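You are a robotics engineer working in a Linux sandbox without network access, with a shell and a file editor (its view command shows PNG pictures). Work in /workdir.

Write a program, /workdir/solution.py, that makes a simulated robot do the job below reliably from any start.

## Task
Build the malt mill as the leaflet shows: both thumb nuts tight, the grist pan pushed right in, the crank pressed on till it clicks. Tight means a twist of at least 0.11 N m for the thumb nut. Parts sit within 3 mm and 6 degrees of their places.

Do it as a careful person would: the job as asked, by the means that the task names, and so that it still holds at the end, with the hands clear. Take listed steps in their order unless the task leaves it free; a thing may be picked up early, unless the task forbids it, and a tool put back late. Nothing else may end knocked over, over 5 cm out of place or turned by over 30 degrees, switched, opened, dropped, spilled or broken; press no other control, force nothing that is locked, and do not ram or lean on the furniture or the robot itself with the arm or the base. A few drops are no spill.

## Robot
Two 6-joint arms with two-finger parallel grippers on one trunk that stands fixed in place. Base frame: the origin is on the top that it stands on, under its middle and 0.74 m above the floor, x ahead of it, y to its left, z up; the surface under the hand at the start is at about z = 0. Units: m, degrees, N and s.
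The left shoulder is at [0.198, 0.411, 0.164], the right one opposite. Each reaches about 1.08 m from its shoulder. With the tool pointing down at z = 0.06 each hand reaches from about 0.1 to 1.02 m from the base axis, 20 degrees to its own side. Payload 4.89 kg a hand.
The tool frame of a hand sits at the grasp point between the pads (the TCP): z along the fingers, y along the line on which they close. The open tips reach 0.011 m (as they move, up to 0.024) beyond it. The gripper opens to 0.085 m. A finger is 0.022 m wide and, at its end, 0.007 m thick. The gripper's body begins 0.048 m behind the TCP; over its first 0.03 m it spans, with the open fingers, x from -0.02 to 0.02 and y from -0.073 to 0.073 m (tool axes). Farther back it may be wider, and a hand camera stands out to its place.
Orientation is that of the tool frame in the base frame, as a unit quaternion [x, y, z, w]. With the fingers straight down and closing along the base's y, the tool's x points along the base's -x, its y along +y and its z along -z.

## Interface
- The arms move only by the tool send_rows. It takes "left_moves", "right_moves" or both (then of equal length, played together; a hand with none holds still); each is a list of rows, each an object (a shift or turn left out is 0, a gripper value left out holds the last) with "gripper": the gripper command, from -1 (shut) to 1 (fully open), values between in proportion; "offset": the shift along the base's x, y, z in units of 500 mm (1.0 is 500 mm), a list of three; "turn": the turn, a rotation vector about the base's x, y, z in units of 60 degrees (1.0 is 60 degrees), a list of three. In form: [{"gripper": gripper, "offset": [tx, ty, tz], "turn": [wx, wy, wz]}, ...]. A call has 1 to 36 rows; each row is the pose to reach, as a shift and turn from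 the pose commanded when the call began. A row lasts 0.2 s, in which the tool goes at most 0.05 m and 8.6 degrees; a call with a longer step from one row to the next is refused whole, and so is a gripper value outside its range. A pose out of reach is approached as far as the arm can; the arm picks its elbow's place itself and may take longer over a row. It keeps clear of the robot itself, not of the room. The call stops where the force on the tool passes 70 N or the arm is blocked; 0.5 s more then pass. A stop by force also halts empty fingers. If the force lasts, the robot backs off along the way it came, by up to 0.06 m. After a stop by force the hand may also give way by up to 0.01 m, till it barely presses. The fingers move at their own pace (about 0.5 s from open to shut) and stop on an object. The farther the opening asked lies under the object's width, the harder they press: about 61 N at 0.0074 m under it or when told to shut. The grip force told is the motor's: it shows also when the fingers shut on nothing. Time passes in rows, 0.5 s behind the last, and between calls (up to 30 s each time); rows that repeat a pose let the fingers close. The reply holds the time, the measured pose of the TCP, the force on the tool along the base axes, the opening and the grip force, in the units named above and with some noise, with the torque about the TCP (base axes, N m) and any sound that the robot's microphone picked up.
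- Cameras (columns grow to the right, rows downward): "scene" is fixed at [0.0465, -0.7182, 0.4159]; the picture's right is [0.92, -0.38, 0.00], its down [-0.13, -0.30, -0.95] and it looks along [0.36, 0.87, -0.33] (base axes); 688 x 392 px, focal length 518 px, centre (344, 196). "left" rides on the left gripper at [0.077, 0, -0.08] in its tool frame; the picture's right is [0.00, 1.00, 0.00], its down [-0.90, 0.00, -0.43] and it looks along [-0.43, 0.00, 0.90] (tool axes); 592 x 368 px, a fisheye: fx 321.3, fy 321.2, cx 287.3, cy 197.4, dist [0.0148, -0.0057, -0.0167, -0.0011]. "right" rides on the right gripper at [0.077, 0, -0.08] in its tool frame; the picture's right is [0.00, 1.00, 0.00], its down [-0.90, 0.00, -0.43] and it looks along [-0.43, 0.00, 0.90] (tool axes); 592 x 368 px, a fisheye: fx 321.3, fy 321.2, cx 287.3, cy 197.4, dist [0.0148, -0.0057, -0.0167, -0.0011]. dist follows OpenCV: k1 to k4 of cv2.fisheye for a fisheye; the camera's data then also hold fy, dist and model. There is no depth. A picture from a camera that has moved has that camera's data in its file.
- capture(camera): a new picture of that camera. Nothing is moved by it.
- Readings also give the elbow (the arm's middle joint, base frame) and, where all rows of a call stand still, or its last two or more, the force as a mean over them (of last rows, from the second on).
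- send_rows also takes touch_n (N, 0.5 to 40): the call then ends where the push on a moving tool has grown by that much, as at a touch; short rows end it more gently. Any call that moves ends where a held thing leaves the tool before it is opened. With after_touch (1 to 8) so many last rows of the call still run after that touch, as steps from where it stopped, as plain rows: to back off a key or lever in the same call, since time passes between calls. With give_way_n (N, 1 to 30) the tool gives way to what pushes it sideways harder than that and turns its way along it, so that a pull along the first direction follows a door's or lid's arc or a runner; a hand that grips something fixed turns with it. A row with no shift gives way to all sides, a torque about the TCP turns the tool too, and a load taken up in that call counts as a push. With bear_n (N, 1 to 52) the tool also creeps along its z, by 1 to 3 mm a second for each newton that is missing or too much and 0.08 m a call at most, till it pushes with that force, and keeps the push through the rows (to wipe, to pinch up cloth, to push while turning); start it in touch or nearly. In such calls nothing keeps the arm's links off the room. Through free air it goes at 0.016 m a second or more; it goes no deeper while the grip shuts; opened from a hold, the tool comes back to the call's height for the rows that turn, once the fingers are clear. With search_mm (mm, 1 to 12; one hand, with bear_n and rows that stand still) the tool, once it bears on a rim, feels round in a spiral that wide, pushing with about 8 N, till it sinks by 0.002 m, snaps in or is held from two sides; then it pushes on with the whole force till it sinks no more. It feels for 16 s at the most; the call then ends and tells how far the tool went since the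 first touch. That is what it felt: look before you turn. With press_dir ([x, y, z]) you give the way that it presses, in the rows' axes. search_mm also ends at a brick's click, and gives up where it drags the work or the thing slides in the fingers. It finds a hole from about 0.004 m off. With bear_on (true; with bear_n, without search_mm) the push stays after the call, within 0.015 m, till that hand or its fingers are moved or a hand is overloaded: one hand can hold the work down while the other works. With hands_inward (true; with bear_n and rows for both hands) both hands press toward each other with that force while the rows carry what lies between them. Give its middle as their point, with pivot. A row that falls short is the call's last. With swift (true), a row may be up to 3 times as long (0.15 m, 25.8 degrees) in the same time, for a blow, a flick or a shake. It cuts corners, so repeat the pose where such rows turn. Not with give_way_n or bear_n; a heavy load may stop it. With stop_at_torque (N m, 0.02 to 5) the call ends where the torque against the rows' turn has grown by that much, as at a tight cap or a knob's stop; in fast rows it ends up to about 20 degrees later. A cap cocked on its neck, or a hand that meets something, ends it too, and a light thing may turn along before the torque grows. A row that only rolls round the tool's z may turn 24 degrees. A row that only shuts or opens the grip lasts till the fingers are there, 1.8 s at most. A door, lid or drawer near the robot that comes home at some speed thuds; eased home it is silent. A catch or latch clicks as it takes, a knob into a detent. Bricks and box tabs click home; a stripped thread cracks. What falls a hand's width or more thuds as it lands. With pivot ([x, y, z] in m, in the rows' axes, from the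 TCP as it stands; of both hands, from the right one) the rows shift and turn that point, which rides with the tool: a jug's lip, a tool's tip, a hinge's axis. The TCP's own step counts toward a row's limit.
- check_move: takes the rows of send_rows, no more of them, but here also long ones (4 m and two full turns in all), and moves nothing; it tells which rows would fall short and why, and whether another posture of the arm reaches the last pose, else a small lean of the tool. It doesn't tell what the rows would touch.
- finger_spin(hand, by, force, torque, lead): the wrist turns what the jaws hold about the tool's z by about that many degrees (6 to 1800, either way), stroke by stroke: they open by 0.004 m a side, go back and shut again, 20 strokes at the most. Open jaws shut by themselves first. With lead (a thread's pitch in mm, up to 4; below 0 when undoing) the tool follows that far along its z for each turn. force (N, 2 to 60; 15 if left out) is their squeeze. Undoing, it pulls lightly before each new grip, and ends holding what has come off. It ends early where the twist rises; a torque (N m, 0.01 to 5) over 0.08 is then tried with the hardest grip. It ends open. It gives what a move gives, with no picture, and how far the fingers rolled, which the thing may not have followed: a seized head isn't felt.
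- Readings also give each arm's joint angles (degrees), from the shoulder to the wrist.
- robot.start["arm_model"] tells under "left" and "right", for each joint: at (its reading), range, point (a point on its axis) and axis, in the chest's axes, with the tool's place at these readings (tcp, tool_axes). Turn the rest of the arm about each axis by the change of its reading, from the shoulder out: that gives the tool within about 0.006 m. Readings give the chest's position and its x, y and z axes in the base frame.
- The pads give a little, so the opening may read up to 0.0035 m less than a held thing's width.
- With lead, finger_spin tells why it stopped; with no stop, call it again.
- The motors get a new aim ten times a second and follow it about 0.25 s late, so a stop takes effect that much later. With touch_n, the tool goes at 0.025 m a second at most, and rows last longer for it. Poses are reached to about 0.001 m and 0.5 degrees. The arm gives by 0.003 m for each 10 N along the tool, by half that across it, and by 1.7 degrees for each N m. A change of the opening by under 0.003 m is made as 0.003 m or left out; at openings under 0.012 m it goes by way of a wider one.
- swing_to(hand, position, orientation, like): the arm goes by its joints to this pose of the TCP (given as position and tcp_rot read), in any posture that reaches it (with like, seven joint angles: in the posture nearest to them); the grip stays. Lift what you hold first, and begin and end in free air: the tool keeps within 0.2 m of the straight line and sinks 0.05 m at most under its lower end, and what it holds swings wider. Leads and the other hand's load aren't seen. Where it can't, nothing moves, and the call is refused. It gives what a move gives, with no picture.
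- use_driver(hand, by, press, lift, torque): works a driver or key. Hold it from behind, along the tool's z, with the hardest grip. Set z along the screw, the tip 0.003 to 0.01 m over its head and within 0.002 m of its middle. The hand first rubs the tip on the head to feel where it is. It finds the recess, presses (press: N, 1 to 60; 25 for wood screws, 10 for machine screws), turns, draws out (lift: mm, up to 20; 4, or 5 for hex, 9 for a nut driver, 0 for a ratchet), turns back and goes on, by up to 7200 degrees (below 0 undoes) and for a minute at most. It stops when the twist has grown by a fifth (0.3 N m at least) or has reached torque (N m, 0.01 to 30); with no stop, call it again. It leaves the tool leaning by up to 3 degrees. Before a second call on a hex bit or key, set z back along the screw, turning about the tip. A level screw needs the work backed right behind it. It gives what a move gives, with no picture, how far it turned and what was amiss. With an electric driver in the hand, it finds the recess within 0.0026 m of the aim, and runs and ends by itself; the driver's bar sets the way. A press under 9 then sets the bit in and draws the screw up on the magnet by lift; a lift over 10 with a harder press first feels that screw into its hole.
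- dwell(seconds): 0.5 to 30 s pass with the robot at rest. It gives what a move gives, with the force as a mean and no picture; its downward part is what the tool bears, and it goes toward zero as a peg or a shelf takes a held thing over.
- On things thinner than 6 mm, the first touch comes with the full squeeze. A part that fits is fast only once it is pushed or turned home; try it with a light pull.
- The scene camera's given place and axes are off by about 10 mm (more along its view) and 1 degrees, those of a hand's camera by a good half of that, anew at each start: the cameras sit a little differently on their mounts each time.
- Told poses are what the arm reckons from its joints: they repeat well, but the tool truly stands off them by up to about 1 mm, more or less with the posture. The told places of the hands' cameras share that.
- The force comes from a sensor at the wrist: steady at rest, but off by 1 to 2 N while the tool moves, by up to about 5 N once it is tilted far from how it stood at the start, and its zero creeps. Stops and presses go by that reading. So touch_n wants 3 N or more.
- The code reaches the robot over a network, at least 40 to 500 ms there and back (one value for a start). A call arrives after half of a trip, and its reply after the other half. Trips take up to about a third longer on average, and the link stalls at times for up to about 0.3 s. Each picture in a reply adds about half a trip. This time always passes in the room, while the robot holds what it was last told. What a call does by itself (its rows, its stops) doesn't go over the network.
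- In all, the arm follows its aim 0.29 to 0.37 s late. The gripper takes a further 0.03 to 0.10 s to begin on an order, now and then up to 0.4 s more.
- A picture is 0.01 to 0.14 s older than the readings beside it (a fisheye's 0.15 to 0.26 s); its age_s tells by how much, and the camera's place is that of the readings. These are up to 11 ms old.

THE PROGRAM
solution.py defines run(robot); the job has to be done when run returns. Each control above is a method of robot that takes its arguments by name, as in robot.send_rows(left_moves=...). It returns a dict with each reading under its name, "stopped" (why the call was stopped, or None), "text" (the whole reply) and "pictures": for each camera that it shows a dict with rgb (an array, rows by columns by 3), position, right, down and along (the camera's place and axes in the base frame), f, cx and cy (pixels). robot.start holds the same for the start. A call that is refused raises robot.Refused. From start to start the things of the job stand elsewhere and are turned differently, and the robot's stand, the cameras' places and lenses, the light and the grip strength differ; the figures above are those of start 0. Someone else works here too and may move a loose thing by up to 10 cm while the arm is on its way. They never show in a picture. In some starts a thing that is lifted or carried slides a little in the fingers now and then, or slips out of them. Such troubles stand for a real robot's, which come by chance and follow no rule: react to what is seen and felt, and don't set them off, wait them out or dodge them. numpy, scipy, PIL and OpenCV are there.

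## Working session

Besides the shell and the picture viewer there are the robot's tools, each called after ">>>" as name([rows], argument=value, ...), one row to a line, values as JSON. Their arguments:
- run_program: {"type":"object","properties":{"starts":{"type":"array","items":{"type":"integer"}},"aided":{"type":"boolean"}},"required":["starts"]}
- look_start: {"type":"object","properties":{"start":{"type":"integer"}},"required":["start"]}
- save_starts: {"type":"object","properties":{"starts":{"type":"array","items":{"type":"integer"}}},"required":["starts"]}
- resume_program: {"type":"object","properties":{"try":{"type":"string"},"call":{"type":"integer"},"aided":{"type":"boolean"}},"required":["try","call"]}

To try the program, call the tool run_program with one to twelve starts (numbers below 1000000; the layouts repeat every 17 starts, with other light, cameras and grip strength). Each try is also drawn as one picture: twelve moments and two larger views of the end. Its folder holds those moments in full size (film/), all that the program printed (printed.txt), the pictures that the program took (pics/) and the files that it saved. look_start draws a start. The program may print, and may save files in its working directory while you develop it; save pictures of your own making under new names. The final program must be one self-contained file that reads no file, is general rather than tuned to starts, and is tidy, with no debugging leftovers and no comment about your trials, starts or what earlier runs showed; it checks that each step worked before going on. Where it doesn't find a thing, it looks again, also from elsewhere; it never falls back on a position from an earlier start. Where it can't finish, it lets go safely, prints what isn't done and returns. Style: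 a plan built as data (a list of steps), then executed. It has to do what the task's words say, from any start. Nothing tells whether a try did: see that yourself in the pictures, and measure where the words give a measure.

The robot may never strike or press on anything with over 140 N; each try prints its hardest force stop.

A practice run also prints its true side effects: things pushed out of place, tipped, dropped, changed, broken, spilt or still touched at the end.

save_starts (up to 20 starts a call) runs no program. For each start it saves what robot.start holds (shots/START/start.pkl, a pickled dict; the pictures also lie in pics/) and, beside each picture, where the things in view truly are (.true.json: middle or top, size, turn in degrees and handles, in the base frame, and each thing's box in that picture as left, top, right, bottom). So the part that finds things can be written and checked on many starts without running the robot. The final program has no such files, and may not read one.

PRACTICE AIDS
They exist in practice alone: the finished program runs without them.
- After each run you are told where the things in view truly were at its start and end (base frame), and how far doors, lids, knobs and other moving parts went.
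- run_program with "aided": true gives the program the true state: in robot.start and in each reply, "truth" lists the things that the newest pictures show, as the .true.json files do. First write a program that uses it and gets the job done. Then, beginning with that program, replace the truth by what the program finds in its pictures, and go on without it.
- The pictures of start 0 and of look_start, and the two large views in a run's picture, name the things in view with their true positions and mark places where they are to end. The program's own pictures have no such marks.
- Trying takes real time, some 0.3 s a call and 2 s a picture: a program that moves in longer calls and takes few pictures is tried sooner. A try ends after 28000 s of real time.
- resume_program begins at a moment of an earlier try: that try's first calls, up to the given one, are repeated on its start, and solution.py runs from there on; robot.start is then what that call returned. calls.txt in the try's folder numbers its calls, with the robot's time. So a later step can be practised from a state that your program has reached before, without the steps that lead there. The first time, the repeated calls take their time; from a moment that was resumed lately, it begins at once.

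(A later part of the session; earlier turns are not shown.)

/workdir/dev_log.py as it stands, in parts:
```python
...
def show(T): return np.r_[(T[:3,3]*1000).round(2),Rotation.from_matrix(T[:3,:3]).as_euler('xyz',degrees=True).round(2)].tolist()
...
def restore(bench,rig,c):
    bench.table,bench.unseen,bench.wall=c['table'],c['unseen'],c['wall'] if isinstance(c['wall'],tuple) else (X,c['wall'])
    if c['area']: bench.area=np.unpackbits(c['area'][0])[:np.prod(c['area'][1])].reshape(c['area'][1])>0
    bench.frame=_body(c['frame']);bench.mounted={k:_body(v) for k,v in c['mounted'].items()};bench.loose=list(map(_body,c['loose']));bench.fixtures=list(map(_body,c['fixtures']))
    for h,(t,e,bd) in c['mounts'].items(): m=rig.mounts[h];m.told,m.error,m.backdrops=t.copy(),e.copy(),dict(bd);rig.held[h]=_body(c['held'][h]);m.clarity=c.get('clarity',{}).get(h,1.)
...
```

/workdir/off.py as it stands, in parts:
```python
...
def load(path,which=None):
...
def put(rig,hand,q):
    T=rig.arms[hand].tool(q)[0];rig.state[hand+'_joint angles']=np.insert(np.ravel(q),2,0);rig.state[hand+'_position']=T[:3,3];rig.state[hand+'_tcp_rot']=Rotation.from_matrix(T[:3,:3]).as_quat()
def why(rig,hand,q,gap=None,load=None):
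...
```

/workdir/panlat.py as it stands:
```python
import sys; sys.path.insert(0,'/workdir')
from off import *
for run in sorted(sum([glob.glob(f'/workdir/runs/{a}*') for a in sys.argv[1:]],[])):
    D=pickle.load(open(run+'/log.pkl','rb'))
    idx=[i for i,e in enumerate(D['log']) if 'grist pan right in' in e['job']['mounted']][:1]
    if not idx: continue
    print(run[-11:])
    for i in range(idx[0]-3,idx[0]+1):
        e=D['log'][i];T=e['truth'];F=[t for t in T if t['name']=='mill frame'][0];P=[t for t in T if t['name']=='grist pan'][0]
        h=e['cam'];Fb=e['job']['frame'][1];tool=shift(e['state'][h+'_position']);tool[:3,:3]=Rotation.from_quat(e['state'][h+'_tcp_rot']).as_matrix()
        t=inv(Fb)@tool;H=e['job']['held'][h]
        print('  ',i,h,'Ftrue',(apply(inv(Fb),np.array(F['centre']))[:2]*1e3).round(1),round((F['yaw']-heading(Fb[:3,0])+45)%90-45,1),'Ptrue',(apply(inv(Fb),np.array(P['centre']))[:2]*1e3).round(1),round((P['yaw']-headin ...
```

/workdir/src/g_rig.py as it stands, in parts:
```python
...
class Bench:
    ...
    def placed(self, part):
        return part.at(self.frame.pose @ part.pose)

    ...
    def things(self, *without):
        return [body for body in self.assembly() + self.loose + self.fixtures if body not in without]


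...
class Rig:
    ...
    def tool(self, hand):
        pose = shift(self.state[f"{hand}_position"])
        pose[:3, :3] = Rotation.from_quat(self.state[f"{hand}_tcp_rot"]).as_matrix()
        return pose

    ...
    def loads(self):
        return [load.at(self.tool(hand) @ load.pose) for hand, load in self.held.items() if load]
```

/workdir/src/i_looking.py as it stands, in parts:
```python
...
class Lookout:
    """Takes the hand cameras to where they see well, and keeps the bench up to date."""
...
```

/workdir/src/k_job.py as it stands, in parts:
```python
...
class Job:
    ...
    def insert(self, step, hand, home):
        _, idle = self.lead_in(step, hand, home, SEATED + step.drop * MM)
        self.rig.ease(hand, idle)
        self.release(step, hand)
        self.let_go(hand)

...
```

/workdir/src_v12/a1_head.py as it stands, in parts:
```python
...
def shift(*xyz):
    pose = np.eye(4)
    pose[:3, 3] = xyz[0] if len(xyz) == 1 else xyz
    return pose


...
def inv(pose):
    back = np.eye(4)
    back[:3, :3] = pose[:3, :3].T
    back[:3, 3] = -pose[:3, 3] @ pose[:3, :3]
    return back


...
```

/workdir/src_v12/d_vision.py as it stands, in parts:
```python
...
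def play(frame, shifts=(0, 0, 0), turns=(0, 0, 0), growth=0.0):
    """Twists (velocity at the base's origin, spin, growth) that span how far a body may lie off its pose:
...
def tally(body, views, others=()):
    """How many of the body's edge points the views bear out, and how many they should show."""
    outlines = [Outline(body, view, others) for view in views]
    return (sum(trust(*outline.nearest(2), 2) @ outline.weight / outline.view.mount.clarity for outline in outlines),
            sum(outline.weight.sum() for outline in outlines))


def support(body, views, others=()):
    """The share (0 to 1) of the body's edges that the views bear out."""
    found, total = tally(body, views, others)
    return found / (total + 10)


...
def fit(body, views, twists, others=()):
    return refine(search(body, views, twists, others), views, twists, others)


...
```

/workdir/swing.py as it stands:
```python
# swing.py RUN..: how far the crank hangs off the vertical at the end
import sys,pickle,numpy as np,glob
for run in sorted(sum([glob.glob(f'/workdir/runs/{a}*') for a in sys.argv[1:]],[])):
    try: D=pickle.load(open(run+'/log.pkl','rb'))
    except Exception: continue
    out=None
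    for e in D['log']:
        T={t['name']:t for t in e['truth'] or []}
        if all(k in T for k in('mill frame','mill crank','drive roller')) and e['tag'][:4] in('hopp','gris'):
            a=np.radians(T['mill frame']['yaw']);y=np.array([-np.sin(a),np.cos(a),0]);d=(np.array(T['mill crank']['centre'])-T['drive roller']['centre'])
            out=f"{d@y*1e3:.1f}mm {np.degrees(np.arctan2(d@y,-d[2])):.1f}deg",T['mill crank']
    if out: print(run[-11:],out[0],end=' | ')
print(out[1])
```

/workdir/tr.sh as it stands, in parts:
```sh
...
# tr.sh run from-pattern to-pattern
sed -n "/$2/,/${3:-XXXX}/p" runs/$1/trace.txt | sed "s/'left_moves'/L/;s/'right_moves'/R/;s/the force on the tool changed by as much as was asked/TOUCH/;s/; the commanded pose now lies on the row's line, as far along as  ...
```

>>> run_program(starts=[70,92,78,80,81,83], aided=true)

```text
start 70: the program ran to its end; ended at 1426 s after 522 calls; force stops 0; side effects: none; picture: runs/047_start70/film.png
truly, at the start (base frame, m): mill frame middle [0.49, 0.113, 0.064], turned 178.0 degrees; bronze bearing middle [0.103, 0.113, 0.016], turned -10.0 degrees; bronze bearing middle [0.191, -0.005, 0.016], turned 129.0 degrees; bronze bearing middle [0.246, 0.21, 0.016], turned -149.0 degrees; bronze bearing middle [0.278, -0.058, 0.016], turned 81.0 degrees; drive roller middle [0.396, -0.139, 0.02], turned 22.0 degrees; idle roller middle [0.453, -0.103, 0.02], turned 22.0 degrees; keeper bar middle [0.25, 0.53, 0.01], turned 103.0 degrees; keeper bar middle [0.317, 0.299, 0.01], turned -135.0 degrees; malt hopper middle [0.331, 0.117, 0.051], turned 10.0 degrees; grist pan middle [0.529, 0.345, 0.02], turned 158.0 degrees; thumb nut middle [0.199, -0.101, 0.008], turned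 60.0 degrees; thumb nut middle [0.276, -0.203, 0.008], turned 79.0 degrees; mill crank middle [0.135, -0.196, 0.01], turned 33.0 degrees; leaflet middle [0.632, -0.24, 0.143], turned -90.0 degrees; roller cradle middle [0.423, -0.115, 0.005], turned -69.0 degrees
truly, at the end (base frame, m): mill frame middle [0.492, 0.108, 0.064], turned 175.0 degrees; bronze bearing middle [0.551, 0.118, 0.095], turned -5.0 degrees; bronze bearing middle [0.433, 0.098, 0.095], turned 175.0 degrees; bronze bearing middle [0.436, 0.128, 0.095], turned 175.0 degrees; drive roller middle [0.482, 0.124, 0.095], turned 85.0 degrees; idle roller middle [0.491, 0.093, 0.095], turned -95.0 degrees; keeper bar middle [0.434, 0.113, 0.111], turned -5.0 degrees; malt hopper middle [0.491, 0.108, 0.133], turned -5.0 degrees; grist pan middle [0.492, 0.118, 0.038], turned 175.0 degrees; thumb nut middle [0.435, 0.113, 0.13], turned 40.0 degrees; mill crank middle [0.379, 0.133, 0.062], turned 84.0 degrees
The malt mill is built.
real 1305

start 92: the program ran to its end; ended at 1995 s after 646 calls; force stops 0; side effects: none; picture: runs/047_start92/film.png
truly, at the start (base frame, m): mill frame middle [0.093, -0.141, 0.055], turned 91.0 degrees; bronze bearing middle [0.237, -0.196, 0.009], turned 132.0 degrees; bronze bearing middle [0.38, -0.068, 0.009], turned -132.0 degrees; bronze bearing middle [0.173, 0.019, 0.009], turned 57.0 degrees; bronze bearing middle [0.227, -0.135, 0.009], turned 43.0 degrees; drive roller middle [0.318, -0.324, 0.012], turned 23.0 degrees; idle roller middle [0.374, -0.286, 0.012], turned -157.0 degrees; keeper bar middle [0.271, 0.247, 0.003], turned 130.0 degrees; keeper bar middle [0.33, -0.128, 0.003], turned -158.0 degrees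; malt hopper middle [0.37, 0.045, 0.042], turned -74.0 degrees; grist pan middle [0.498, 0.224, 0.013], turned -43.0 degrees; thumb nut middle [0.153, -0.291, 0.001], turned -18.0 degrees; thumb nut middle [0.042, -0.288, 0.001], turned 32.0 degrees; mill crank middle [0.254, -0.529, 0.003], turned 21.0 degrees; leaflet middle [0.558, -0.365, 0.132], turned -84.0 degrees; roller cradle middle [0.343, -0.299, -0.002], turned -67.0 degrees
truly, at the end (base frame, m): mill frame middle [0.19, -0.113, 0.055], turned 93.0 degrees; bronze bearing middle [0.202, -0.057, 0.085], turned 93.0 degrees; bronze bearing middle [0.207, -0.168, 0.085], turned 92.0 degrees; drive roller middle [0.204, -0.102, 0.085], turned 2.0 degrees; idle roller middle [0.176, -0.114, 0.085], turned -177.0 degrees; keeper bar middle [0.193, -0.169, 0.1], turned 91.0 degrees; keeper bar middle [0.188, -0.058, 0.1], turned 94.0 degrees; malt hopper middle [0.19, -0.113, 0.122], turned -88.0 degrees; grist pan middle [0.2, -0.115, 0.029], turned 93.0 degrees; thumb nut middle [0.192, -0.169, 0.119], turned 84.0 degrees; thumb nut middle [0.187, -0.058, 0.119], turned 36.0 degrees; mill crank middle [0.201, -0.002, 0.053], turned 2.0 degrees
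making room round the frame: a part slipped out of the fingers
pushed aside on purpose
grist pan right in: the pan sits off its place
The malt mill is built.
real 1926

start 78: the program ran to its end; ended at 1649 s after 550 calls; force stops 0; side effects: none; picture: runs/047_start78/film.png
truly, at the start (base frame, m): mill frame middle [0.205, 0.108, 0.06], turned -25.0 degrees; bronze bearing middle [0.041, 0.107, 0.012], turned 92.0 degrees; bronze bearing middle [0.216, -0.05, 0.012], turned 99.0 degrees; bronze bearing middle [0.192, 0.289, 0.012], turned -146.0 degrees; bronze bearing middle [0.077, 0.295, 0.012], turned -12.0 degrees; drive roller middle [0.341, -0.097, 0.015], turned -17.0 degrees; idle roller middle [0.41, -0.106, 0.015], turned 163.0 degrees; keeper bar middle [0.485, 0.317, 0.005], turned -176.0 degrees; keeper bar middle [0.215, 0.445, 0.005], turned 115.0 degrees; malt hopper middle [0.395, 0.167, 0.047], turned -80.0 degrees; grist pan middle [0.356, 0.423, 0.016], turned -126.0 degrees; thumb nut middle [0.149, -0.079, 0.003], turned 13.0 degrees; thumb nut middle [0.254, -0.094, 0.003], turned 36.0 degrees; mill crank middle [0.25, -0.27, 0.006], turned 39.0 degrees; leaflet middle [0.594, -0.187, 0.136], turned -87.0 degrees; roller cradle middle [0.377, -0.095, 0.0], turned -107.0 degrees
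truly, at the end (base frame, m): mill frame middle [0.201, 0.11, 0.06], turned -11.0 degrees; bronze bearing middle [0.14, 0.106, 0.092], turned -11.0 degrees; bronze bearing middle [0.146, 0.137, 0.092], turned 169.0 degrees; bronze bearing middle [0.261, 0.114, 0.092], turned 169.0 degrees; bronze bearing middle [0.255, 0.084, 0.092], turned -11.0 degrees; drive roller middle [0.209, 0.092, 0.092], turned -101.0 degrees; idle roller middle [0.205, 0.125, 0.092], turned 79.0 degrees; keeper bar middle [0.143, 0.121, 0.108], turned 167.0 degrees; keeper bar middle [0.258, 0.098, 0.108], turned -11.0 degrees; malt hopper middle [0.2, 0.111, 0.131], turned -10.0 degrees; grist pan middle [0.201, 0.098, 0.033], turned -11.0 degrees; thumb nut middle [0.258, 0.098, 0.127], turned 46.0 degrees; thumb nut middle [0.143, 0.121, 0.127], turned 160.0 degrees; mill crank middle [0.312, 0.072, 0.058], turned -109.0 degrees
pushed aside on purpose
The malt mill is built.
real 1597

start 80: the program ran to its end; ended at 1810 s after 602 calls; force stops 0; side effects: none; picture: runs/047_start80/film.png
truly, at the start (base frame, m): mill frame middle [0.414, -0.029, 0.058], turned 94.0 degrees; bronze bearing middle [0.362, 0.095, 0.012], turned 69.0 degrees; bronze bearing middle [0.283, -0.087, 0.012], turned 99.0 degrees; bronze bearing middle [0.211, -0.117, 0.012], turned -18.0 degrees; bronze bearing middle [0.247, 0.05, 0.012], turned 65.0 degrees; drive roller middle [0.375, -0.259, 0.016], turned 3.0 degrees; idle roller middle [0.44, -0.245, 0.016], turned -178.0 degrees; keeper bar middle [0.179, 0.343, 0.006], turned -92.0 degrees; keeper bar middle [0.4, 0.194, 0.006], turned -45.0 degrees; malt hopper middle [0.549, 0.199, 0.045], turned -59.0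 degrees; grist pan middle [0.52, 0.393, 0.016], turned -130.0 degrees; thumb nut middle [0.233, -0.2, 0.004], turned -94.0 degrees; thumb nut middle [0.098, -0.057, 0.004], turned 32.0 degrees; mill crank middle [0.248, -0.368, 0.006], turned -37.0 degrees; leaflet middle [0.614, -0.328, 0.134], turned -94.0 degrees; roller cradle middle [0.407, -0.246, 0.001], turned -88.0 degrees
truly, at the end (base frame, m): mill frame middle [0.412, -0.033, 0.058], turned 119.0 degrees; bronze bearing middle [0.398, 0.022, 0.088], turned 119.0 degrees; bronze bearing middle [0.452, -0.075, 0.088], turned -61.0 degrees; drive roller middle [0.419, -0.017, 0.088], turned 29.0 degrees; idle roller middle [0.399, -0.04, 0.088], turned -151.0 degrees; keeper bar middle [0.385, 0.016, 0.104], turned -61.0 degrees; keeper bar middle [0.439, -0.082, 0.104], turned -62.0 degrees; malt hopper middle [0.412, -0.033, 0.126], turned -61.0 degrees; grist pan middle [0.422, -0.03, 0.033], turned 119.0 degrees; thumb nut middle [0.439, -0.082, 0.122], turned 140.0 degrees; thumb nut middle [0.385, 0.015, 0.122], turned -92.0 degrees; mill crank middle [0.37, 0.071, 0.056], turned 25.0 degrees
rear right bearing: the keeper bar seems to have been moved
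right keeper bar: the fingers didn't close on the keeper bar as they should
right keeper bar: the keeper bar isn't where it was seen
The malt mill is built.
real 1607

start 81: the program ran to its end; ended at 1642 s after 597 calls; force stops 0; side effects: none; picture: runs/047_start81/film.png
truly, at the start (base frame, m): mill frame middle [0.292, 0.01, 0.056], turned -50.0 degrees; bronze bearing middle [0.448, -0.104, 0.007], turned -69.0 degrees; bronze bearing middle [0.278, 0.167, 0.007], turned 146.0 degrees; bronze bearing middle [0.345, 0.228, 0.007], turned -6.0 degrees; bronze bearing middle [0.531, 0.252, 0.007], turned -65.0 degrees; drive roller middle [0.252, -0.207, 0.011], turned -13.0 degrees; idle roller middle [0.323, -0.209, 0.011], turned 167.0 degrees; keeper bar middle [0.521, 0.188, 0.001], turned 179.0 degrees; keeper bar middle [0.397, 0.217, 0.001], turned -132.0 degrees; malt hopper middle [0.521, 0.077, 0.042], turned -103.0 degrees; grist pan middle [0.308, 0.415, 0.011], turned -156.0 degrees; thumb nut middle [0.176, -0.204, -0.001], turned -100.0 degrees; thumb nut middle [0.061, -0.198, -0.001], turned -162.0 degrees; mill crank middle [0.248, -0.416, 0.001], turned 0.0 degrees; leaflet middle [0.506, -0.392, 0.127], turned -89.0 degrees
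truly, at the end (base frame, m): mill frame middle [0.292, 0.011, 0.056], turned -54.0 degrees; bronze bearing middle [0.313, -0.046, 0.088], turned -54.0 degrees; bronze bearing middle [0.27, 0.067, 0.088], turned -54.0 degrees; drive roller middle [0.286, -0.008, 0.088], turned -144.0 degrees; idle roller middle [0.303, 0.02, 0.088], turned 36.0 degrees; keeper bar middle [0.326, -0.037, 0.104], turned -54.0 degrees; keeper bar middle [0.257, 0.059, 0.104], turned -54.0 degrees; malt hopper middle [0.291, 0.011, 0.127], turned -54.0 degrees; grist pan middle [0.283, 0.005, 0.029], turned -54.0 degrees; thumb nut middle [0.257, 0.058, 0.123], turned -35.0 degrees; thumb nut middle [0.326, -0.037, 0.123], turned -96.0 degrees; mill crank middle [0.35, -0.092, 0.054], turned 36.0 degrees
idle roller: it doesn't go in
grist pan into the frame's mouth: the left arm fell short
grist pan into the frame's mouth: the fingers didn't close on the pan as they should
The malt mill is built.
real 1507

start 83: the program ran to its end; ended at 2037 s after 713 calls; force stops 0; side effects: none; picture: runs/047_start83/film.png
truly, at the start (base frame, m): mill frame middle [0.35, 0.031, 0.058], turned -86.0 degrees; bronze bearing middle [0.327, -0.118, 0.01], turned -132.0 degrees; bronze bearing middle [0.522, 0.285, 0.01], turned -177.0 degrees; bronze bearing middle [0.499, 0.057, 0.01], turned -64.0 degrees; bronze bearing middle [0.224, 0.368, 0.01], turned 38.0 degrees; drive roller middle [0.436, -0.169, 0.014], turned 10.0 degrees; idle roller middle [0.501, -0.144, 0.014], turned -170.0 degrees; keeper bar middle [0.196, 0.042, 0.004], turned -69.0 degrees; keeper bar middle [0.252, 0.464, 0.004], turned 133.0 degrees; malt hopper middle [0.312, 0.203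, 0.045], turned 24.0 degrees; grist pan middle [0.413, 0.446, 0.014], turned 157.0 degrees; thumb nut middle [0.225, -0.076, 0.002], turned -93.0 degrees; thumb nut middle [0.225, -0.153, 0.002], turned 15.0 degrees; mill crank middle [0.198, -0.309, 0.004], turned 23.0 degrees; leaflet middle [0.658, -0.272, 0.125], turned -83.0 degrees; roller cradle middle [0.467, -0.15, -0.001], turned -80.0 degrees
truly, at the end (base frame, m): mill frame middle [0.346, 0.035, 0.058], turned -72.0 degrees; bronze bearing middle [0.349, -0.025, 0.09], turned 108.0 degrees; bronze bearing middle [0.313, 0.086, 0.09], turned -72.0 degrees; drive roller middle [0.335, 0.019, 0.089], turned 18.0 degrees; idle roller middle [0.361, 0.039, 0.089], turned 18.0 degrees; keeper bar middle [0.328, 0.09, 0.106], turned 108.0 degrees; keeper bar middle [0.364, -0.02, 0.106], turned 108.0 degrees; malt hopper middle [0.346, 0.035, 0.128], turned 108.0 degrees; grist pan middle [0.336, 0.031, 0.032], turned -72.0 degrees; thumb nut middle [0.364, -0.02, 0.125], turned -131.0 degrees; thumb nut middle [0.328, 0.09, 0.125], turned 3.0 degrees; mill crank middle [0.368, -0.079, 0.056], turned 19.0 degrees
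rear right bearing: a part slipped out of the fingers
idle roller: it doesn't go in
left keeper bar: the fingers didn't close on the keeper bar as they should
left keeper bar: the keeper bar isn't where it was seen
right keeper bar: the right arm fell short
crank: a part slipped out of the fingers
crank: a part slipped out of the fingers
The malt mill is built.
real 1848
```

```bash
cd /workdir && cp -r src src_v13; python verdict.py 047; python swing.py 047 | cut -c1-200; python panfit.py 047 | sed 's/| 1 fit[^|]*//'; grep -h "seated pan 3" runs/047_start92/trace.txt runs/047_start78/trace.txt; for s in 81 83; do awk '/== idle roller/{f=1} f{print} /SETBACK/&&f{exit}' runs/047_start$s/trace.txt | sed "s/'left_moves'/L/;s/'right_moves'/R/;s/the force on the tool changed by as much as was asked.*/TOUCH/;s/'//g;s/, /,/g" | grep -v capture | cut -c1-170; done
```

```text
047_start70 13 of 13 crank0[-0.6, 0.1, 0.1]y-1t90 pan0[0.9, 0.3, -0.4]y0t0
047_start78 13 of 13 roller0[-1.9, -0.8, 0.9]y0t90 crank0[-0.6, -0.8, 0.3]y-8t90 pan0[2.3, -1.4, -0.9]y0t0
047_start80 13 of 13 crank0[-0.3, 1.0, 0.1]y-4t90 pan0[-2.2, -0.3, -0.1]y0t0
047_start81 13 of 13 crank0[-0.1, 1.8, 0.9]y0t90 pan0[-0.4, -0.4, -0.1]y0t0
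047_start83 13 of 13 crank0[-0.8, 1.0, 0.7]y1t90 pan0[0.7, -0.4, 0.4]y0t0
047_start92 13 of 13 roller0[-2.3, 0.0, 0.7]y-1t90 crank0[-0.6, -2.2, 0.5]y-1t90 pan0[-2.5, -0.0, -0.9]y0t0
047_start70 0.0mm 0.0deg | 047_start78 0.0mm 0.0deg | 047_start80 0.2mm 0.3deg | 047_start81 2.4mm 4.0deg | 047_start83 1.1mm 1.9deg | 047_start92 -2.2mm -4.0deg | {'name': 'mill crank', 'centre': [0.
047_start70 true [0.9 0.3] | 3 fit [ 0.3  1.2 -0.1] s0.31 n196 
047_start78 true [ 2.3 -1.4] | 3 fit [ 2.1 -0.6  0.8] s0.43 n273 
047_start80 true [-2.2 -0.3] | 3 fit [-1.7  0.3  0.2] s0.34 n261 
047_start81 true [-0.4 -0.4] | 3 fit [-0.3  0.8  0.5] s0.34 n267 
047_start83 true [ 0.7 -0.4] | 3 fit [ 1.5  0.2 -0.1] s0.41 n278 
047_start92 true [ 3.6 -0.3] | 3 fit [ 2.3 -0.2  0.4] s0.23 n255 
[-1.35061457  1.12210774] [2.14313511 1.06480285]
   # seated pan 3 [0.04,0.01,-0.03,-0.18,-0.2,0.1] [2.33,-1.41,0.0,0.0,0.0,-0.5] [0.163, 0.355]
   # seated pan 3 [0.19,-0.11,0.1,-0.09,0.17,-0.04] [2.68,0.3,0.0,0.0,0.0,-0.26] [0.132, 0.223]
   # seated pan 3 [0.14,-0.09,0.01,0.08,0.14,-0.34] [-1.7,-0.21,0.0,0.0,0.0,-0.38] [0.159, 0.257]
   # seated pan 3 [0.21,-0.49,0.06,0.03,0.07,0.32] [2.19,-0.57,0.0,0.0,0.0,0.71] [0.287, 0.43]
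   # == idle roller cp6 call 204 real 467
205 t505.0  {R: 10} [322.9,-209.5,145.8] F[0.7,1.0,0.4] gap20.7 g0.2
207 t509.2  {R: 15} [368.9,-209.1,137.7] F[-0.1,0.8,-0.7] gap20.7 g0.6
   # inspected idle roller [323.06,-210.3,11.29,0.0,0.0,-102.55] moved [0.001,179.241] 0.483 [111.0,111.0] 0.9909999966621399
   # transfer idle roller left idle roller 1.153 tilt 0.0 14.0 
209 t514.2  {R: 17} [388.2,-655.3,367.0] F[0.7,1.4,0.4] gap20.7 g0.1
210 t517.2  {R: 11} [126.1,-817.7,366.8] F[0.5,0.9,-0.3] gap20.7 g0.1
211 t524.0  {L: 29} [583.2,62.4,200.9] F[0.5,1.3,-0.1] gap45.5 g0.1
212 t527.1  {L: 12} [323.7,-209.8,130.8] F[0.8,0.6,-0.4] gap45.5 g0.0
214 t530.2  {L: 5,touch_n: 9} [323.5,-210.6,80.9] F[0.8,0.7,1.0] gap45.5 g0.0
   # seen [-1.68,-0.4,0.0,0.0,0.0,-0.18] 0.502 0.9940000176429749
216 t533.2  {L: 9,touch_n: 7} [322.5,-208.2,30.3] F[0.6,0.9,0.4] gap45.5 g0.1
217 t534.4  {L: 1} [322.6,-208.2,30.3] F[0.7,0.0,0.9] gap29.7 g96.2
   # held [-0.14,0.75,0.24,0.13,0.07,0.05] 0.163 gap 29.7 29.77
219 t536.7  {L: 5,touch_n: 13} [322.1,-208.2,59.7] F[1.0,0.9,-5.9] gap29.7 g97.1
220 t541.5  {L: 20} [302.2,15.6,173.8] F[0.4,0.3,-5.9] gap29.7 g96.8
   # load [0.38,-0.39,-1.4,0.35,1.09,-0.38] 0.335 0.381 
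   # frame [-1.35,0.45,-0.02,0.0,0.0,-0.3] 0.495
222 t544.1  {L: 6,touch_n: 9} [302.0,17.5,139.6] F[1.0,0.6,-5.7] gap29.7 g96.6
   # load [0.67,-0.37,-2.13,0.34,1.59,-0.14] 0.276 0.451 SLID
   # frame [0.0,-0.46,-0.12,0.0,0.0,-0.06] 0.515
224 t545.6  {L: 2,touch_n: 9} [302.1,16.7,131.5] F[1.0,0.6,-5.7] gap29.7 g97.0
225 t547.5  {L: 14,touch_n: 5} [302.6,16.7,123.7] F[1.4,0.8,-4.6] gap29.7 g96.9 {stopped in row 7 (left hand): "TOUCH
   # off [0.32,0.07,20.74]
226 t556.6  {L: 4,bear_n: 10,press_dir: [-0.0,-0.0,-1.0],search_mm: 3} [300.9,17.8,106.6] F[1.0,0.3,-5.7] gap29.7 g96.3 {stopped in row 4 (left hand): it sank and bears a
   # off [-1.61,-0.51,3.64]
227 t558.8  {L: 7} [302.6,16.4,137.5] F[0.9,0.7,-6.0] gap29.7 g97.0
   # load [-0.71,-0.39,1.77,0.02,-1.38,0.05] 0.441 0.481 
   # frame [-0.14,-1.16,-0.19,0.0,0.0,-0.64] 0.512
229 t560.2  {L: 2,touch_n: 9} [301.2,16.8,131.1] F[1.1,0.3,-5.2] gap29.7 g96.2
230 t562.1  {L: 13,touch_n: 5} [301.3,16.3,120.8] F[0.2,0.3,-5.7] gap29.7 g96.3 {stopped in row 7 (left hand): "TOUCH
   # off [-0.2,-0.01,18.03]
231 t566.2  {L: 4,bear_n: 10,press_dir: [-0.0,-0.0,-1.0],search_mm: 3} [302.0,15.9,106.5] F[0.8,0.9,-4.2] gap29.7 g97.0 {stopped in row 4 (left hand): it sank and bears a
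   # off [0.56,0.27,3.73]
232 t568.4  {L: 7} [301.1,16.6,137.2] F[1.0,0.7,-6.4] gap29.7 g96.3
   # load [-0.69,-0.36,1.74,0.2,-1.39,0.03] 0.473 0.501 
   # frame [0.13,-0.53,0.48,0.0,0.0,-0.01] 0.554
234 t569.8  {L: 2,touch_n: 9} [302.0,15.2,131.8] F[0.9,0.5,-5.6] gap29.7 g97.0
235 t571.7  {L: 14,touch_n: 5} [301.8,15.1,123.5] F[1.4,0.7,-3.9] gap29.7 g96.6 {stopped in row 7 (left hand): "TOUCH
   # off [0.91,0.14,20.25]
236 t581.1  {L: 4,bear_n: 10,press_dir: [-0.0,-0.0,-1.0],search_mm: 3} [299.4,16.0,106.7] F[1.1,0.5,-4.6] gap29.7 g97.1 {stopped in row 4 (left hand): it sank and bears a
   # off [-1.31,-1.13,3.45]
237 t583.3  {L: 7} [301.2,15.4,137.8] F[1.2,1.0,-5.5] gap29.7 g96.2
   # SETBACK it doesnt go in
   # == idle roller cp9 call 269 real 599
270 t693.0  {R: 9} [500.7,-144.5,148.6] F[0.0,-0.2,0.2] gap19.6 g0.0
272 t698.1  {R: 19} [501.2,-144.4,148.2] F[-0.2,-0.6,0.8] gap19.6 g0.0
   # candidate idle roller 0 0 [494.0,-123.0,8.0] 0.107 0.7260000109672546
   # candidate idle roller 0 0 [507.0,-102.0,8.0] 0.088 0.5720000267028809
   # candidate idle roller 0 0 [487.0,-107.0,8.0] 0.045 0.5740000009536743
   # candidate idle roller 0 0 [508.0,-109.0,14.0] 0.111 0.5720000267028809
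   # candidate idle roller 0 0 [471.0,-96.0,14.0] 0.039 0.19099999964237213
   # candidate idle roller 0 0 [481.0,-94.0,14.0] 0.03 0.014000000432133675
   # candidate idle roller 0 0 [522.0,-187.0,14.0] 0.088 0.48500001430511475
   # candidate idle roller 0 0 [507.0,-201.0,14.0] 0.054 0.26600000262260437
   # candidate idle roller 0 0 [491.0,-204.0,14.0] 0.071 0.41100001335144043
   # inspected idle roller [501.14,-143.89,14.37,0.0,0.0,-79.69] moved [0.0,179.871] 0.376 [80.0,80.0,15.0,9.0] 0.9959999918937683
   # transfer idle roller left idle roller 1.207 tilt 0.0 14.0 
274 t704.8  {R: 22} [436.1,-617.3,342.7] F[-0.7,0.3,0.6] gap19.6 g0.0
275 t706.6  {R: 5} [388.4,-654.9,367.1] F[-0.7,-0.4,-0.4] gap19.6 g0.1
276 t713.0  {L: 28} [500.3,-144.8,134.0] F[0.8,0.8,0.2] gap45.5 g0.1
278 t716.4  {L: 5,touch_n: 9} [501.8,-143.7,83.2] F[-0.3,0.8,0.3] gap45.5 g0.1
   # seen [0.35,-0.72,0.0,0.0,0.0,-0.29] 0.366 0.9959999918937683
280 t719.5  {L: 9,touch_n: 7} [500.5,-143.9,33.8] F[-0.2,0.7,1.1] gap45.5 g0.0
281 t721.4  {L: 1} [500.4,-143.9,34.0] F[-0.6,0.5,1.4] gap29.2 g80.3
   # held [0.49,-0.25,-0.19,-0.18,0.22,-0.0] 0.276 gap 29.2 29.552
283 t723.8  {L: 5,touch_n: 13} [500.5,-144.1,63.6] F[-0.6,1.6,-4.9] gap29.2 g80.7
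284 t728.3  {L: 18} [360.0,35.4,177.1] F[0.1,0.4,-4.9] gap29.2 g80.1
   # load [1.01,-0.26,-2.34,0.3,1.4,-0.2] 0.228 0.326 
   # frame [0.59,-0.55,0.0,0.0,0.0,-0.18] 0.451
286 t731.0  {L: 6,touch_n: 9} [360.1,35.3,142.2] F[0.0,0.4,-4.7] gap29.2 g80.7
   # load [1.0,-0.23,-2.28,0.19,1.51,-0.25] 0.242 0.375 SLID
   # frame [0.04,0.08,-0.11,0.0,0.0,-0.07] 0.461
288 t732.6  {L: 2,touch_n: 9} [360.2,33.1,134.1] F[0.0,1.3,-4.8] gap29.2 g80.2
289 t734.6  {L: 13,touch_n: 5} [360.8,33.4,126.0] F[-0.6,-0.7,-4.8] gap29.2 g81.3 {stopped in row 6 (left hand): "TOUCH
   # off [0.3,-0.21,19.92]
290 t752.0  {L: 4,bear_n: 10,press_dir: [-0.0,-0.0,-1.0],search_mm: 3} [358.8,35.8,124.3] F[0.4,0.8,2.5] gap29.2 g80.7
   # off [-2.59,-1.39,18.22]
291 t753.0  {L: 1} [359.3,35.6,124.5] F[1.4,1.5,0.6] gap29.2 g80.5
292 t754.0  {L: 1} [359.3,35.6,124.8] F[0.6,0.8,-2.7] gap29.2 g80.4
293 t755.6  {L: 4} [360.7,33.9,139.4] F[-0.5,0.7,-6.2] gap29.2 g80.9
   # load [0.13,0.03,-0.11,-0.01,-0.05,-0.01] 0.386 0.392 
   # frame [0.33,0.08,0.18,0.0,0.0,-0.74] 0.446
295 t757.0  {L: 1,touch_n: 9} [361.0,33.5,134.7] F[0.0,0.3,-5.6] gap29.2 g81.1
296 t760.0  {L: 13,touch_n: 5} [360.9,33.6,111.1] F[-1.2,-0.3,-5.7] gap29.2 g80.8 {stopped in row 12 (left hand): "TOUCH
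   # off [-0.33,-0.13,4.84]
297 t777.4  {L: 4,bear_n: 10,press_dir: [-0.0,-0.0,-1.0],search_mm: 3} [357.7,34.3,109.0] F[-0.5,-2.3,2.2] gap29.2 g80.4
   # off [-1.92,-2.99,2.74]
298 t778.4  {L: 1} [357.7,34.6,109.4] F[-1.2,-2.2,0.3] gap29.2 g80.6
299 t779.4  {L: 1} [357.8,34.6,110.1] F[-0.3,0.0,-2.3] gap29.2 g80.9
300 t781.6  {L: 7} [360.7,33.4,138.7] F[-0.4,1.2,-5.7] gap29.2 g81.0
   # load [0.1,0.05,-0.16,-0.02,-0.08,0.03] 0.368 0.366 
   # frame [-0.21,-2.33,0.17,0.0,0.0,0.99] 0.447
302 t783.1  {L: 1,touch_n: 9} [359.1,33.3,135.7] F[-0.1,0.3,-5.2] gap29.2 g80.5
303 t785.2  {L: 14,touch_n: 5} [359.1,32.3,126.2] F[-0.1,0.1,-5.0] gap29.2 g80.9 {stopped in row 7 (left hand): "TOUCH
   # off [0.8,0.08,19.77]
304 t797.1  {L: 4,bear_n: 10,press_dir: [-0.0,-0.0,-1.0],search_mm: 3} [354.4,34.6,109.2] F[0.9,1.5,-2.8] gap29.2 g81.1 {stopped in row 4 (left hand): it sank and bears a
   # off [-2.82,-3.69,2.77]
305 t799.3  {L: 7} [359.4,32.6,140.8] F[-0.1,0.7,-4.9] gap29.2 g80.2
   # SETBACK it doesnt go in
```

```bash
cd /workdir && cat tru.py | head -20; for s in 80 81 83; do echo "== $s"; grep -B12 -A6 -E "SETBACK the fingers didn" runs/047_start$s/trace.txt | sed "s/'left_moves'/L/;s/'right_moves'/R/;s/the force on the tool changed by as much as was asked.*/TOUCH/;s/'//g;s/, /,/g" | cut -c1-150; done
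```

```text
import sys,pickle,numpy as np
# tru.py RUN name from to : truth of a thing in the pictures
D=pickle.load(open(f'/workdir/runs/{sys.argv[1]}/log.pkl','rb'))
last=None
for i in range(int(sys.argv[3]),min(len(D['log']),int(sys.argv[4])+1)):
    T=[(np.round(np.array(t['centre'])*1e3,1).tolist(),t.get('yaw')) for t in D['log'][i]['truth'] or [] if sys.argv[2] in t['name']]
    if T!=last and T: print(i,T);last=T
== 80
321 capture right [118]
   # inspected keeper bar [177.8,342.72,-3.57,0.0,0.0,88.23] moved [0.001,0.189] 0.411 [112.0,112.0] 0.5350000262260437
   # transfer keeper bar right right keeper bar 1.897 tilt 15.0 15.0 
322 t820.6  {R: 8} [197.1,342.5,138.1] F[0.8,-0.9,0.4] gap31.7 g0.0
323 capture right [119]
324 t824.3  {R: 5,touch_n: 9} [196.6,341.3,80.8] F[0.7,-0.6,1.2] gap31.7 g0.1
325 capture right [120]
   # seen [0.11,-0.01,0.0,0.0,0.0,0.24] 0.572 0.5490000247955322
326 t827.9  {R: 10,touch_n: 7} [183.5,343.0,33.2] F[1.0,-0.6,1.1] gap31.7 g0.2
327 t829.2  {R: 1} [183.6,343.0,33.2] F[1.0,-0.5,1.0] gap0.0 g54.3
328 t830.8  {R: 1} [183.6,343.0,33.2] F[0.9,-0.6,1.0] gap30.7 g0.1
329 t832.9  {R: 6} [196.6,342.7,81.4] F[0.2,-0.5,0.3] gap30.7 g0.1
   # SETBACK the fingers didnt close on the keeper bar as they should
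   # == right keeper bar cp13 call 329 real 689
330 t835.8  {R: 9} [203.3,302.3,137.2] F[0.6,0.0,-0.5] gap30.7 g0.0
331 capture right [121]
332 t841.9  {R: 23} [218.0,317.2,136.1] F[0.3,-0.6,-0.1] gap30.7 g0.1
333 capture right [122]
   # candidate keeper bar 0 0 [142.0,303.0,6.0] 0.568 0.8709999918937683
== 81
   # hunted [312.75,404.34,-10.76,-0.13,-0.53,-155.47] 0.341 160.352 3 -1.697
   # inspected pan [313.66,404.33,-9.58,0.0,0.0,24.52] moved [0.0,179.988] 0.28 [125.0,100.0,98.0,93.0] 0.9819999933242798
   # transfer pan right grist pan into the frames mouth 1.084 tilt 7.5 7.5 
517 t1468.7  {R: 8} [345.9,334.6,131.3] F[0.4,0.9,0.1] gap30.8 g0.1
518 capture right [167]
519 t1471.6  {R: 5,touch_n: 9} [345.1,334.9,85.4] F[0.3,0.5,-0.4] gap30.8 g0.1
520 capture right [168]
   # seen [-0.57,-0.78,0.0,0.0,0.0,0.31] 0.279 0.9819999933242798
521 t1474.7  {R: 9,touch_n: 7} [342.9,339.4,36.3] F[0.6,0.9,0.4] gap30.8 g0.2
522 t1475.8  {R: 1} [342.8,339.1,36.2] F[0.7,1.3,0.3] gap0.0 g77.2
523 t1477.0  {R: 1} [342.8,339.1,36.1] F[0.4,1.0,0.1] gap30.8 g0.0
524 t1479.0  {R: 6} [345.5,333.5,86.0] F[0.7,0.8,-0.5] gap30.8 g0.4
   # SETBACK the fingers didnt close on the pan as they should
   # == grist pan into the frames mouth cp17 call 524 real 1368
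525 t1481.3  {R: 7} [321.0,389.6,157.2] F[0.7,0.6,-0.2] gap30.8 g0.2
526 capture right [169]
527 t1485.3  {R: 14} [314.2,391.7,156.7] F[0.4,0.5,0.2] gap30.8 g0.1
528 capture right [170]
   # inspected pan [313.68,404.17,-9.58,0.0,0.0,-155.4] moved [0.0,179.927] 0.533 [232.0,211.0] 0.9779999852180481
== 83
   # transfer keeper bar right left keeper bar 0.99 tilt 0.0 0.0 
364 t937.2  {L: 22} [491.4,414.4,291.0] F[-0.2,0.4,-0.2] gap33.7 g0.0
365 t940.6  {L: 13} [388.3,654.3,366.8] F[0.3,0.4,-0.2] gap33.7 g0.1
366 t946.7  {R: 26} [195.9,42.1,133.4] F[0.1,-0.1,0.3] gap31.4 g0.0
367 capture right [129]
368 t950.1  {R: 5,touch_n: 9} [195.9,42.2,81.8] F[-0.2,0.4,0.1] gap31.4 g0.0
369 capture right [130]
   # seen [0.38,-0.28,0.0,0.0,0.0,0.33] 0.704 0.9950000047683716
370 t953.4  {R: 9,touch_n: 7} [195.0,42.6,31.9] F[-0.3,-0.6,0.8] gap31.4 g0.1
371 t954.5  {R: 1} [195.0,42.6,31.8] F[-0.3,-0.4,0.8] gap0.0 g65.2
372 t956.1  {R: 1} [195.0,42.6,31.8] F[-0.4,-0.4,1.0] gap31.8 g0.1
373 t958.1  {R: 6} [194.7,42.2,82.2] F[-0.7,-0.2,0.2] gap31.8 g0.1
   # SETBACK the fingers didnt close on the keeper bar as they should
   # == left keeper bar cp13 call 373 real 845
374 t961.5  {R: 5} [196.8,42.5,133.7] F[-0.3,-0.5,0.0] gap31.8 g0.0
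375 capture right [131]
376 t965.7  {R: 14} [195.7,42.5,133.3] F[-0.5,-0.2,0.3] gap31.8 g0.1
377 capture right [132]
   # candidate keeper bar 0 0 [184.0,-9.0,4.0] 0.477 0.9950000047683716
```

```bash
cd /workdir && grep -H "plumb" runs/047_start*/trace.txt | cut -c1-120; python panlat.py 047 | awk 'NR%5==1 || NR%5==4 || NR%5==0'
```

```text
runs/047_start70/trace.txt:   # plumb [-0.03,-0.0,0.04,-1.01,0.0,0.0] 0.537
runs/047_start78/trace.txt:   # plumb [0.37,-0.53,0.01,0.23,0.0,0.0] 0.496
runs/047_start80/trace.txt:   # plumb [-0.28,0.62,-0.21,-0.15,0.0,0.0] 0.477
runs/047_start81/trace.txt:   # plumb [0.24,-0.13,-0.1,5.61,0.0,-0.0] 0.716
runs/047_start81/trace.txt:   # plumb [-0.11,-1.14,0.14,6.38,0.0,-0.0] 0.37
runs/047_start83/trace.txt:   # plumb [-0.63,0.37,0.12,1.76,0.0,-0.0] 0.466
runs/047_start92/trace.txt:   # plumb [-0.2,-0.58,-0.16,-3.06,0.0,-0.0] 0.616
runs/047_start92/trace.txt:   # plumb [0.75,0.97,0.11,-3.18,0.0,0.0] 0.362
047_start70
   166 left Ftrue [-1.3 -0.5] 0.2 Ptrue [ -0.3 -66.7] -0.8 tool [  -1.4 -134.1] close [-1.    0.01 -0.01] held [ -1.  -57.1  -0.4]
   167 left Ftrue [-1.  -0.7] 0.1 Ptrue [ -0.1 -10.6] 0.1 tool [ -0.3 -93.4] close [-1. -0. -0.] held None
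047_start78
   171 right Ftrue [ 0.6 -0.3] 0.2 Ptrue [  0.8 -68.5] 0.2 tool [   1.9 -134.2] close [-1. -0.  0.] held [  1.8 -55.8  -0.1]
   172 right Ftrue [ 0.4 -0.7] -0.2 Ptrue [  2.7 -12.4] -0.2 tool [  4.  -93.8] close [-1. -0.  0.] held None
047_start80
   192 left Ftrue [-0.2 -0.3] -0.2 Ptrue [  1.8 -62.2] -0.2 tool [   2.3 -125.3] close [-1.    0.   -0.01] held [  2.3 -49.2  -0.1]
   193 left Ftrue [-0.2 -0.8] 0.0 Ptrue [ -2.4 -11. ] 0.0 tool [  0.4 -90.1] close [-1.  0. -0.] held None
047_start81
   190 left Ftrue [-0.8 -0.3] -0.0 Ptrue [ -0.8 -68.3] -0.0 tool [  -0.4 -134.2] close [-1.   -0.01  0.  ] held [ -0.2 -56.3   0.2]
   191 left Ftrue [-0.7  1.2] 0.0 Ptrue [-1.1 -9.7] 0.0 tool [ -0.5 -91.3] close [-1.  0.  0.] held None
047_start83
   224 right Ftrue [-0.4  0.1] -0.2 Ptrue [ -1.  -69.2] 0.8 tool [  -1.  -135.7] close [-1. -0. -0.] held [ -2.2 -56.6   0.6]
   225 right Ftrue [-0.4  0.1] -0.2 Ptrue [  0.3 -10.7] -0.2 tool [  1.1 -92.7] close [-1.  0. -0.] held None
047_start92
   193 left Ftrue [ 0.8 -0.7] -0.0 Ptrue [  2.5 -66.8] -0.0 tool [   1.4 -129.8] close [-1.  0. -0.] held [  1.9 -54.7  -0.6]
   194 left Ftrue [-0.   1.1] -0.1 Ptrue [ 3.6 -9. ] -0.1 tool [  3.5 -86.7] close [-1.   -0.01 -0.  ] held None
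```

```bash
cd /workdir && cat > crankfit.py <<'EOF'
import sys,re; sys.path.insert(0,'/workdir')
from off import *
for run in sorted(sum([glob.glob(f'/workdir/runs/{a}*') for a in sys.argv[1:]],[])):
    D=pickle.load(open(run+'/log.pkl','rb'))
    idx=[i for i,e in enumerate(D['log']) if 'crank' in e['job']['mounted']]
    D,rig,V=load(run+'/log.pkl',idx);b=rig.bench;L=Lookout(rig);out=run[-11:]
    for i in idx:
        restore(b,rig,D['log'][i]['job']);c=b.placed(b.mounted['crank']);oth=[x for x in b.things() if x.kind!='crank']+rig.loads()
        if tally(c,[V[i]],oth)[1]<90 or np.linalg.norm(V[i].eye-c.middle)>.26: continue
        f=fit(c,[V[i]],play(c.pose,(1,1.5,.3),(15,0,0)),oth);s=support(f,[V[i]],oth)
        T=D['log'][i]['truth'];C=[t for t in T if 'crank' in t['name']]
        if s>.35: out+=f" {i}:t{D['log'][i]['state']['t']:.0f}:{show(inv(c.pose)@f.pose)[3]:.1f}"
    print(out)
EOF
python crankfit.py 047_start81 047_start92 046_start92 047_start83; grep -A22 "# pressed" runs/047_start81/trace.txt | sed "s/'left_moves'/L/;s/'right_moves'/R/;s/the force on the tool changed by as much as was asked.*/TOUCH/;s/'//g;s/, /,/g" | cut -c1-130
```

```text
046_start92 191:t1977:-2.7 192:t1988:-1.9 193:t1990:-2.1 194:t2001:-2.6 211:t2116:-2.1 214:t2128:-3.0 219:t2158:-2.8 220:t2168:-2.6 221:t2172:-3.0 222:t2174:-3.1 223:t2178:-2.7
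047_start81 147:t1290:5.8 149:t1302:5.8 151:t1315:5.5 152:t1320:6.0 191:t1616:6.2 193:t1628:5.9
047_start83 200:t1805:1.7 217:t1956:1.7 225:t2013:2.0 226:t2022:2.7 227:t2024:1.9
047_start92 164:t1733:-3.0 166:t1746:-2.7 168:t1759:-2.8 169:t1764:-3.1 186:t1877:-3.5 189:t1892:-3.2 194:t1924:-2.8 195:t1935:-3.6 198:t1943:-3.4 199:t1952:-3.2 200:t1954:-3.2 201:t1959:-3.5 203:t1974:-2.9 204:t1984:-3.5
   # pressed 52 -4.129 snap
445 t1271.6  {R: 3} [211.3,76.6,90.8] F[0.3,0.5,-0.7] gap0.0 g77.1
446 t1272.8  {L: 1} [361.4,-58.5,111.2] F[0.4,1.0,-0.4] gap20.0 g0.0
447 t1274.8  {L: 6} [367.8,-53.4,145.4] F[0.5,1.3,-0.6] gap20.0 g0.4
448 t1279.3 dwell {seconds: 4} [367.7,-53.4,145.3] F[0.1,1.2,-0.2] gap20.0 g0.0 [211.3,76.7,90.9] F[0.4,0.2,-0.5] gap0.0 g76.4
449 capture left [146]
   # frame [-2.92,0.0,-0.21,0.0,0.0,-0.05] 0.518
   # plumb [0.24,-0.13,-0.1,5.61,0.0,-0.0] 0.716
450 t1285.5  {L: 25} [388.5,654.9,366.8] F[0.8,0.3,-1.4] gap20.0 g0.1
451 t1289.5  {R: 16} [370.1,-124.9,131.8] F[0.2,0.4,-1.2] gap59.6 g0.0
452 capture right [147]
453 t1292.5  {R: 5,touch_n: 9} [370.1,-124.7,86.9] F[0.6,0.2,-0.8] gap59.6 g0.0
454 t1295.5  {R: 11,touch_n: 7} [362.6,-114.0,38.1] F[0.0,0.3,-0.7] gap59.6 g0.0
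455 t1296.8  {R: 1} [362.4,-114.2,38.3] F[0.4,0.2,-0.4] gap22.1 g1.6
456 t1298.0  {R: 1} [362.4,-114.2,38.3] F[0.0,0.2,-0.6] gap36.8 g0.0
457 t1300.0  {R: 6} [367.9,-122.0,72.1] F[-0.4,0.1,-1.2] gap36.8 g0.0
458 capture right [148]
   # frame [0.03,-0.91,-0.6,0.0,0.0,-0.0] 0.395
   # plumb [-0.11,-1.14,0.14,6.38,0.0,-0.0] 0.37
459 t1302.1  {R: 5} [369.1,-125.3,131.7] F[-0.1,0.2,-0.9] gap59.6 g0.8
460 capture right [149]
461 t1305.1  {R: 5,touch_n: 9} [370.2,-124.7,86.5] F[-0.6,0.4,-0.7] gap59.6 g0.1
462 t1308.0  {R: 11,touch_n: 7} [361.4,-115.0,37.6] F[-0.1,0.0,-0.8] gap59.6 g0.0
```

```bash
cd /workdir && cat > crankfit.py <<'EOF'
# crank: angle at which it was pressed on against the angle at which it rests
import sys,re; sys.path.insert(0,'/workdir')
from off import *
R=[]
for run in sorted(sum([glob.glob(f'/workdir/runs/{a}*') for a in sys.argv[1:]],[])):
    D=pickle.load(open(run+'/log.pkl','rb'))
    idx=[i for i,e in enumerate(D['log']) if 'crank' in e['job']['mounted']]
    if not idx: continue
    e=D['log'][idx[0]-1];h=e['cam'];tool=shift(e['state'][h+'_position']);tool[:3,:3]=Rotation.from_quat(e['state'][h+'_tcp_rot']).as_matrix()
    a=show(inv(e['job']['frame'][1])@tool@e['job']['held'][h][1])[3]
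    D,rig,V=load(run+'/log.pkl',idx);b=rig.bench;out=[]
    for i in idx:
        restore(b,rig,D['log'][i]['job']);c=b.placed(b.mounted['crank']);oth=[x for x in b.things() if x.kind!='crank']+rig.loads()
        if np.linalg.norm(V[i].eye-c.middle)>.26 or tally(c,[V[i]],oth)[1]<90: continue
        f=fit(c,[V[i]],play(c.pose,(1,1.5,.3),(15,0,0)),oth);s=support(f,[V[i]],oth)
        if s>.35: out.append(show(inv(c.pose)@f.pose)[3])
        if len(out)>3: break
    p=re.findall(r'# pressed \d+ (\S+)',open(run+'/trace.txt').read());F=re.findall(r"'bear_n': (\d+), 'press_dir': \[[^]]*0.0\]}.*snap",open(run+'/trace.txt').read())
    R.append((round(a),run[-11:].replace('start',''),np.round(out,1).tolist(),p,F))
for r in sorted(R): print(*r)
EOF
python crankfit.py 044 045 046 047
```

```text
-110 047_83 [1.7, 1.7, 2.0, 2.7] ['-7.633'] ['43']
90 044_61 [-0.0, -0.6, -0.4, -0.4] ['0.378'] []
90 044_62 [-0.0, -0.2, 0.3, -0.5] ['-0.889'] ['20']
90 044_63 [1.1, -0.3, -0.1] ['-5.859'] ['43']
90 044_64 [0.3, 0.1, -0.4, 0.1] ['-0.971'] ['14']
90 044_65 [0.2, -1.2, -0.9, -0.8] ['-6.762'] ['35']
90 044_66 [-0.5, 0.2, 0.2] ['-6.873'] ['35']
90 044_67 [-1.7, 0.3, -0.5] ['-0.435'] ['14']
90 044_73 [-2.8, -3.0, -3.0, -2.7] ['-1.49'] ['20']
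90 045_68 [0.1, 0.4, 1.4, 1.1] ['-2.948'] ['27']
90 045_71 [-0.4, -0.2, -0.4, -0.4] ['-4.927'] ['27']
90 045_74 [-0.5, 0.1] ['-4.474'] ['27']
90 045_75 [4.7, 4.8, 4.7, 5.3] ['-1.159'] ['14']
90 045_76 [-0.4, -0.8, -0.4] ['0.167'] []
90 045_79 [1.2, -0.1, 1.6, -0.2] ['-1.47'] ['20']
90 045_82 [-0.2, 0.1, -0.5, -1.0] ['-7.426'] ['35']
90 045_84 [-0.7, -0.6, -0.9, 0.2] ['-9.117'] ['35']
90 046_69 [-0.7, -0.2, -0.7, -1.0] ['-5.82'] ['35']
90 046_70 [-0.3, -0.1, 0.0, -0.5] ['-4.616'] ['27']
90 046_72 [-0.2, 0.1, 0.0, -0.4] ['-4.34'] ['20']
90 046_77 [-0.2, -0.2, -0.3, -0.4] ['-2.072'] ['27']
90 046_88 [0.3, 0.6, 0.4, 1.2] ['-1.032'] ['27']
90 046_92 [-2.7, -1.9, -2.1, -2.6] ['-7.732'] ['27']
90 047_70 [-1.1, -1.0, -1.2, -1.0] ['-3.46'] ['20']
90 047_78 [0.2, 0.2, -0.3, -0.0] ['-3.199'] ['27']
90 047_80 [-0.0, -0.2, -0.1] ['-1.687'] ['27']
90 047_81 [5.8, 5.8, 5.5, 6.0] ['-4.129'] []
90 047_92 [-3.0, -2.7, -2.8, -3.1] ['-8.446'] ['27']
```

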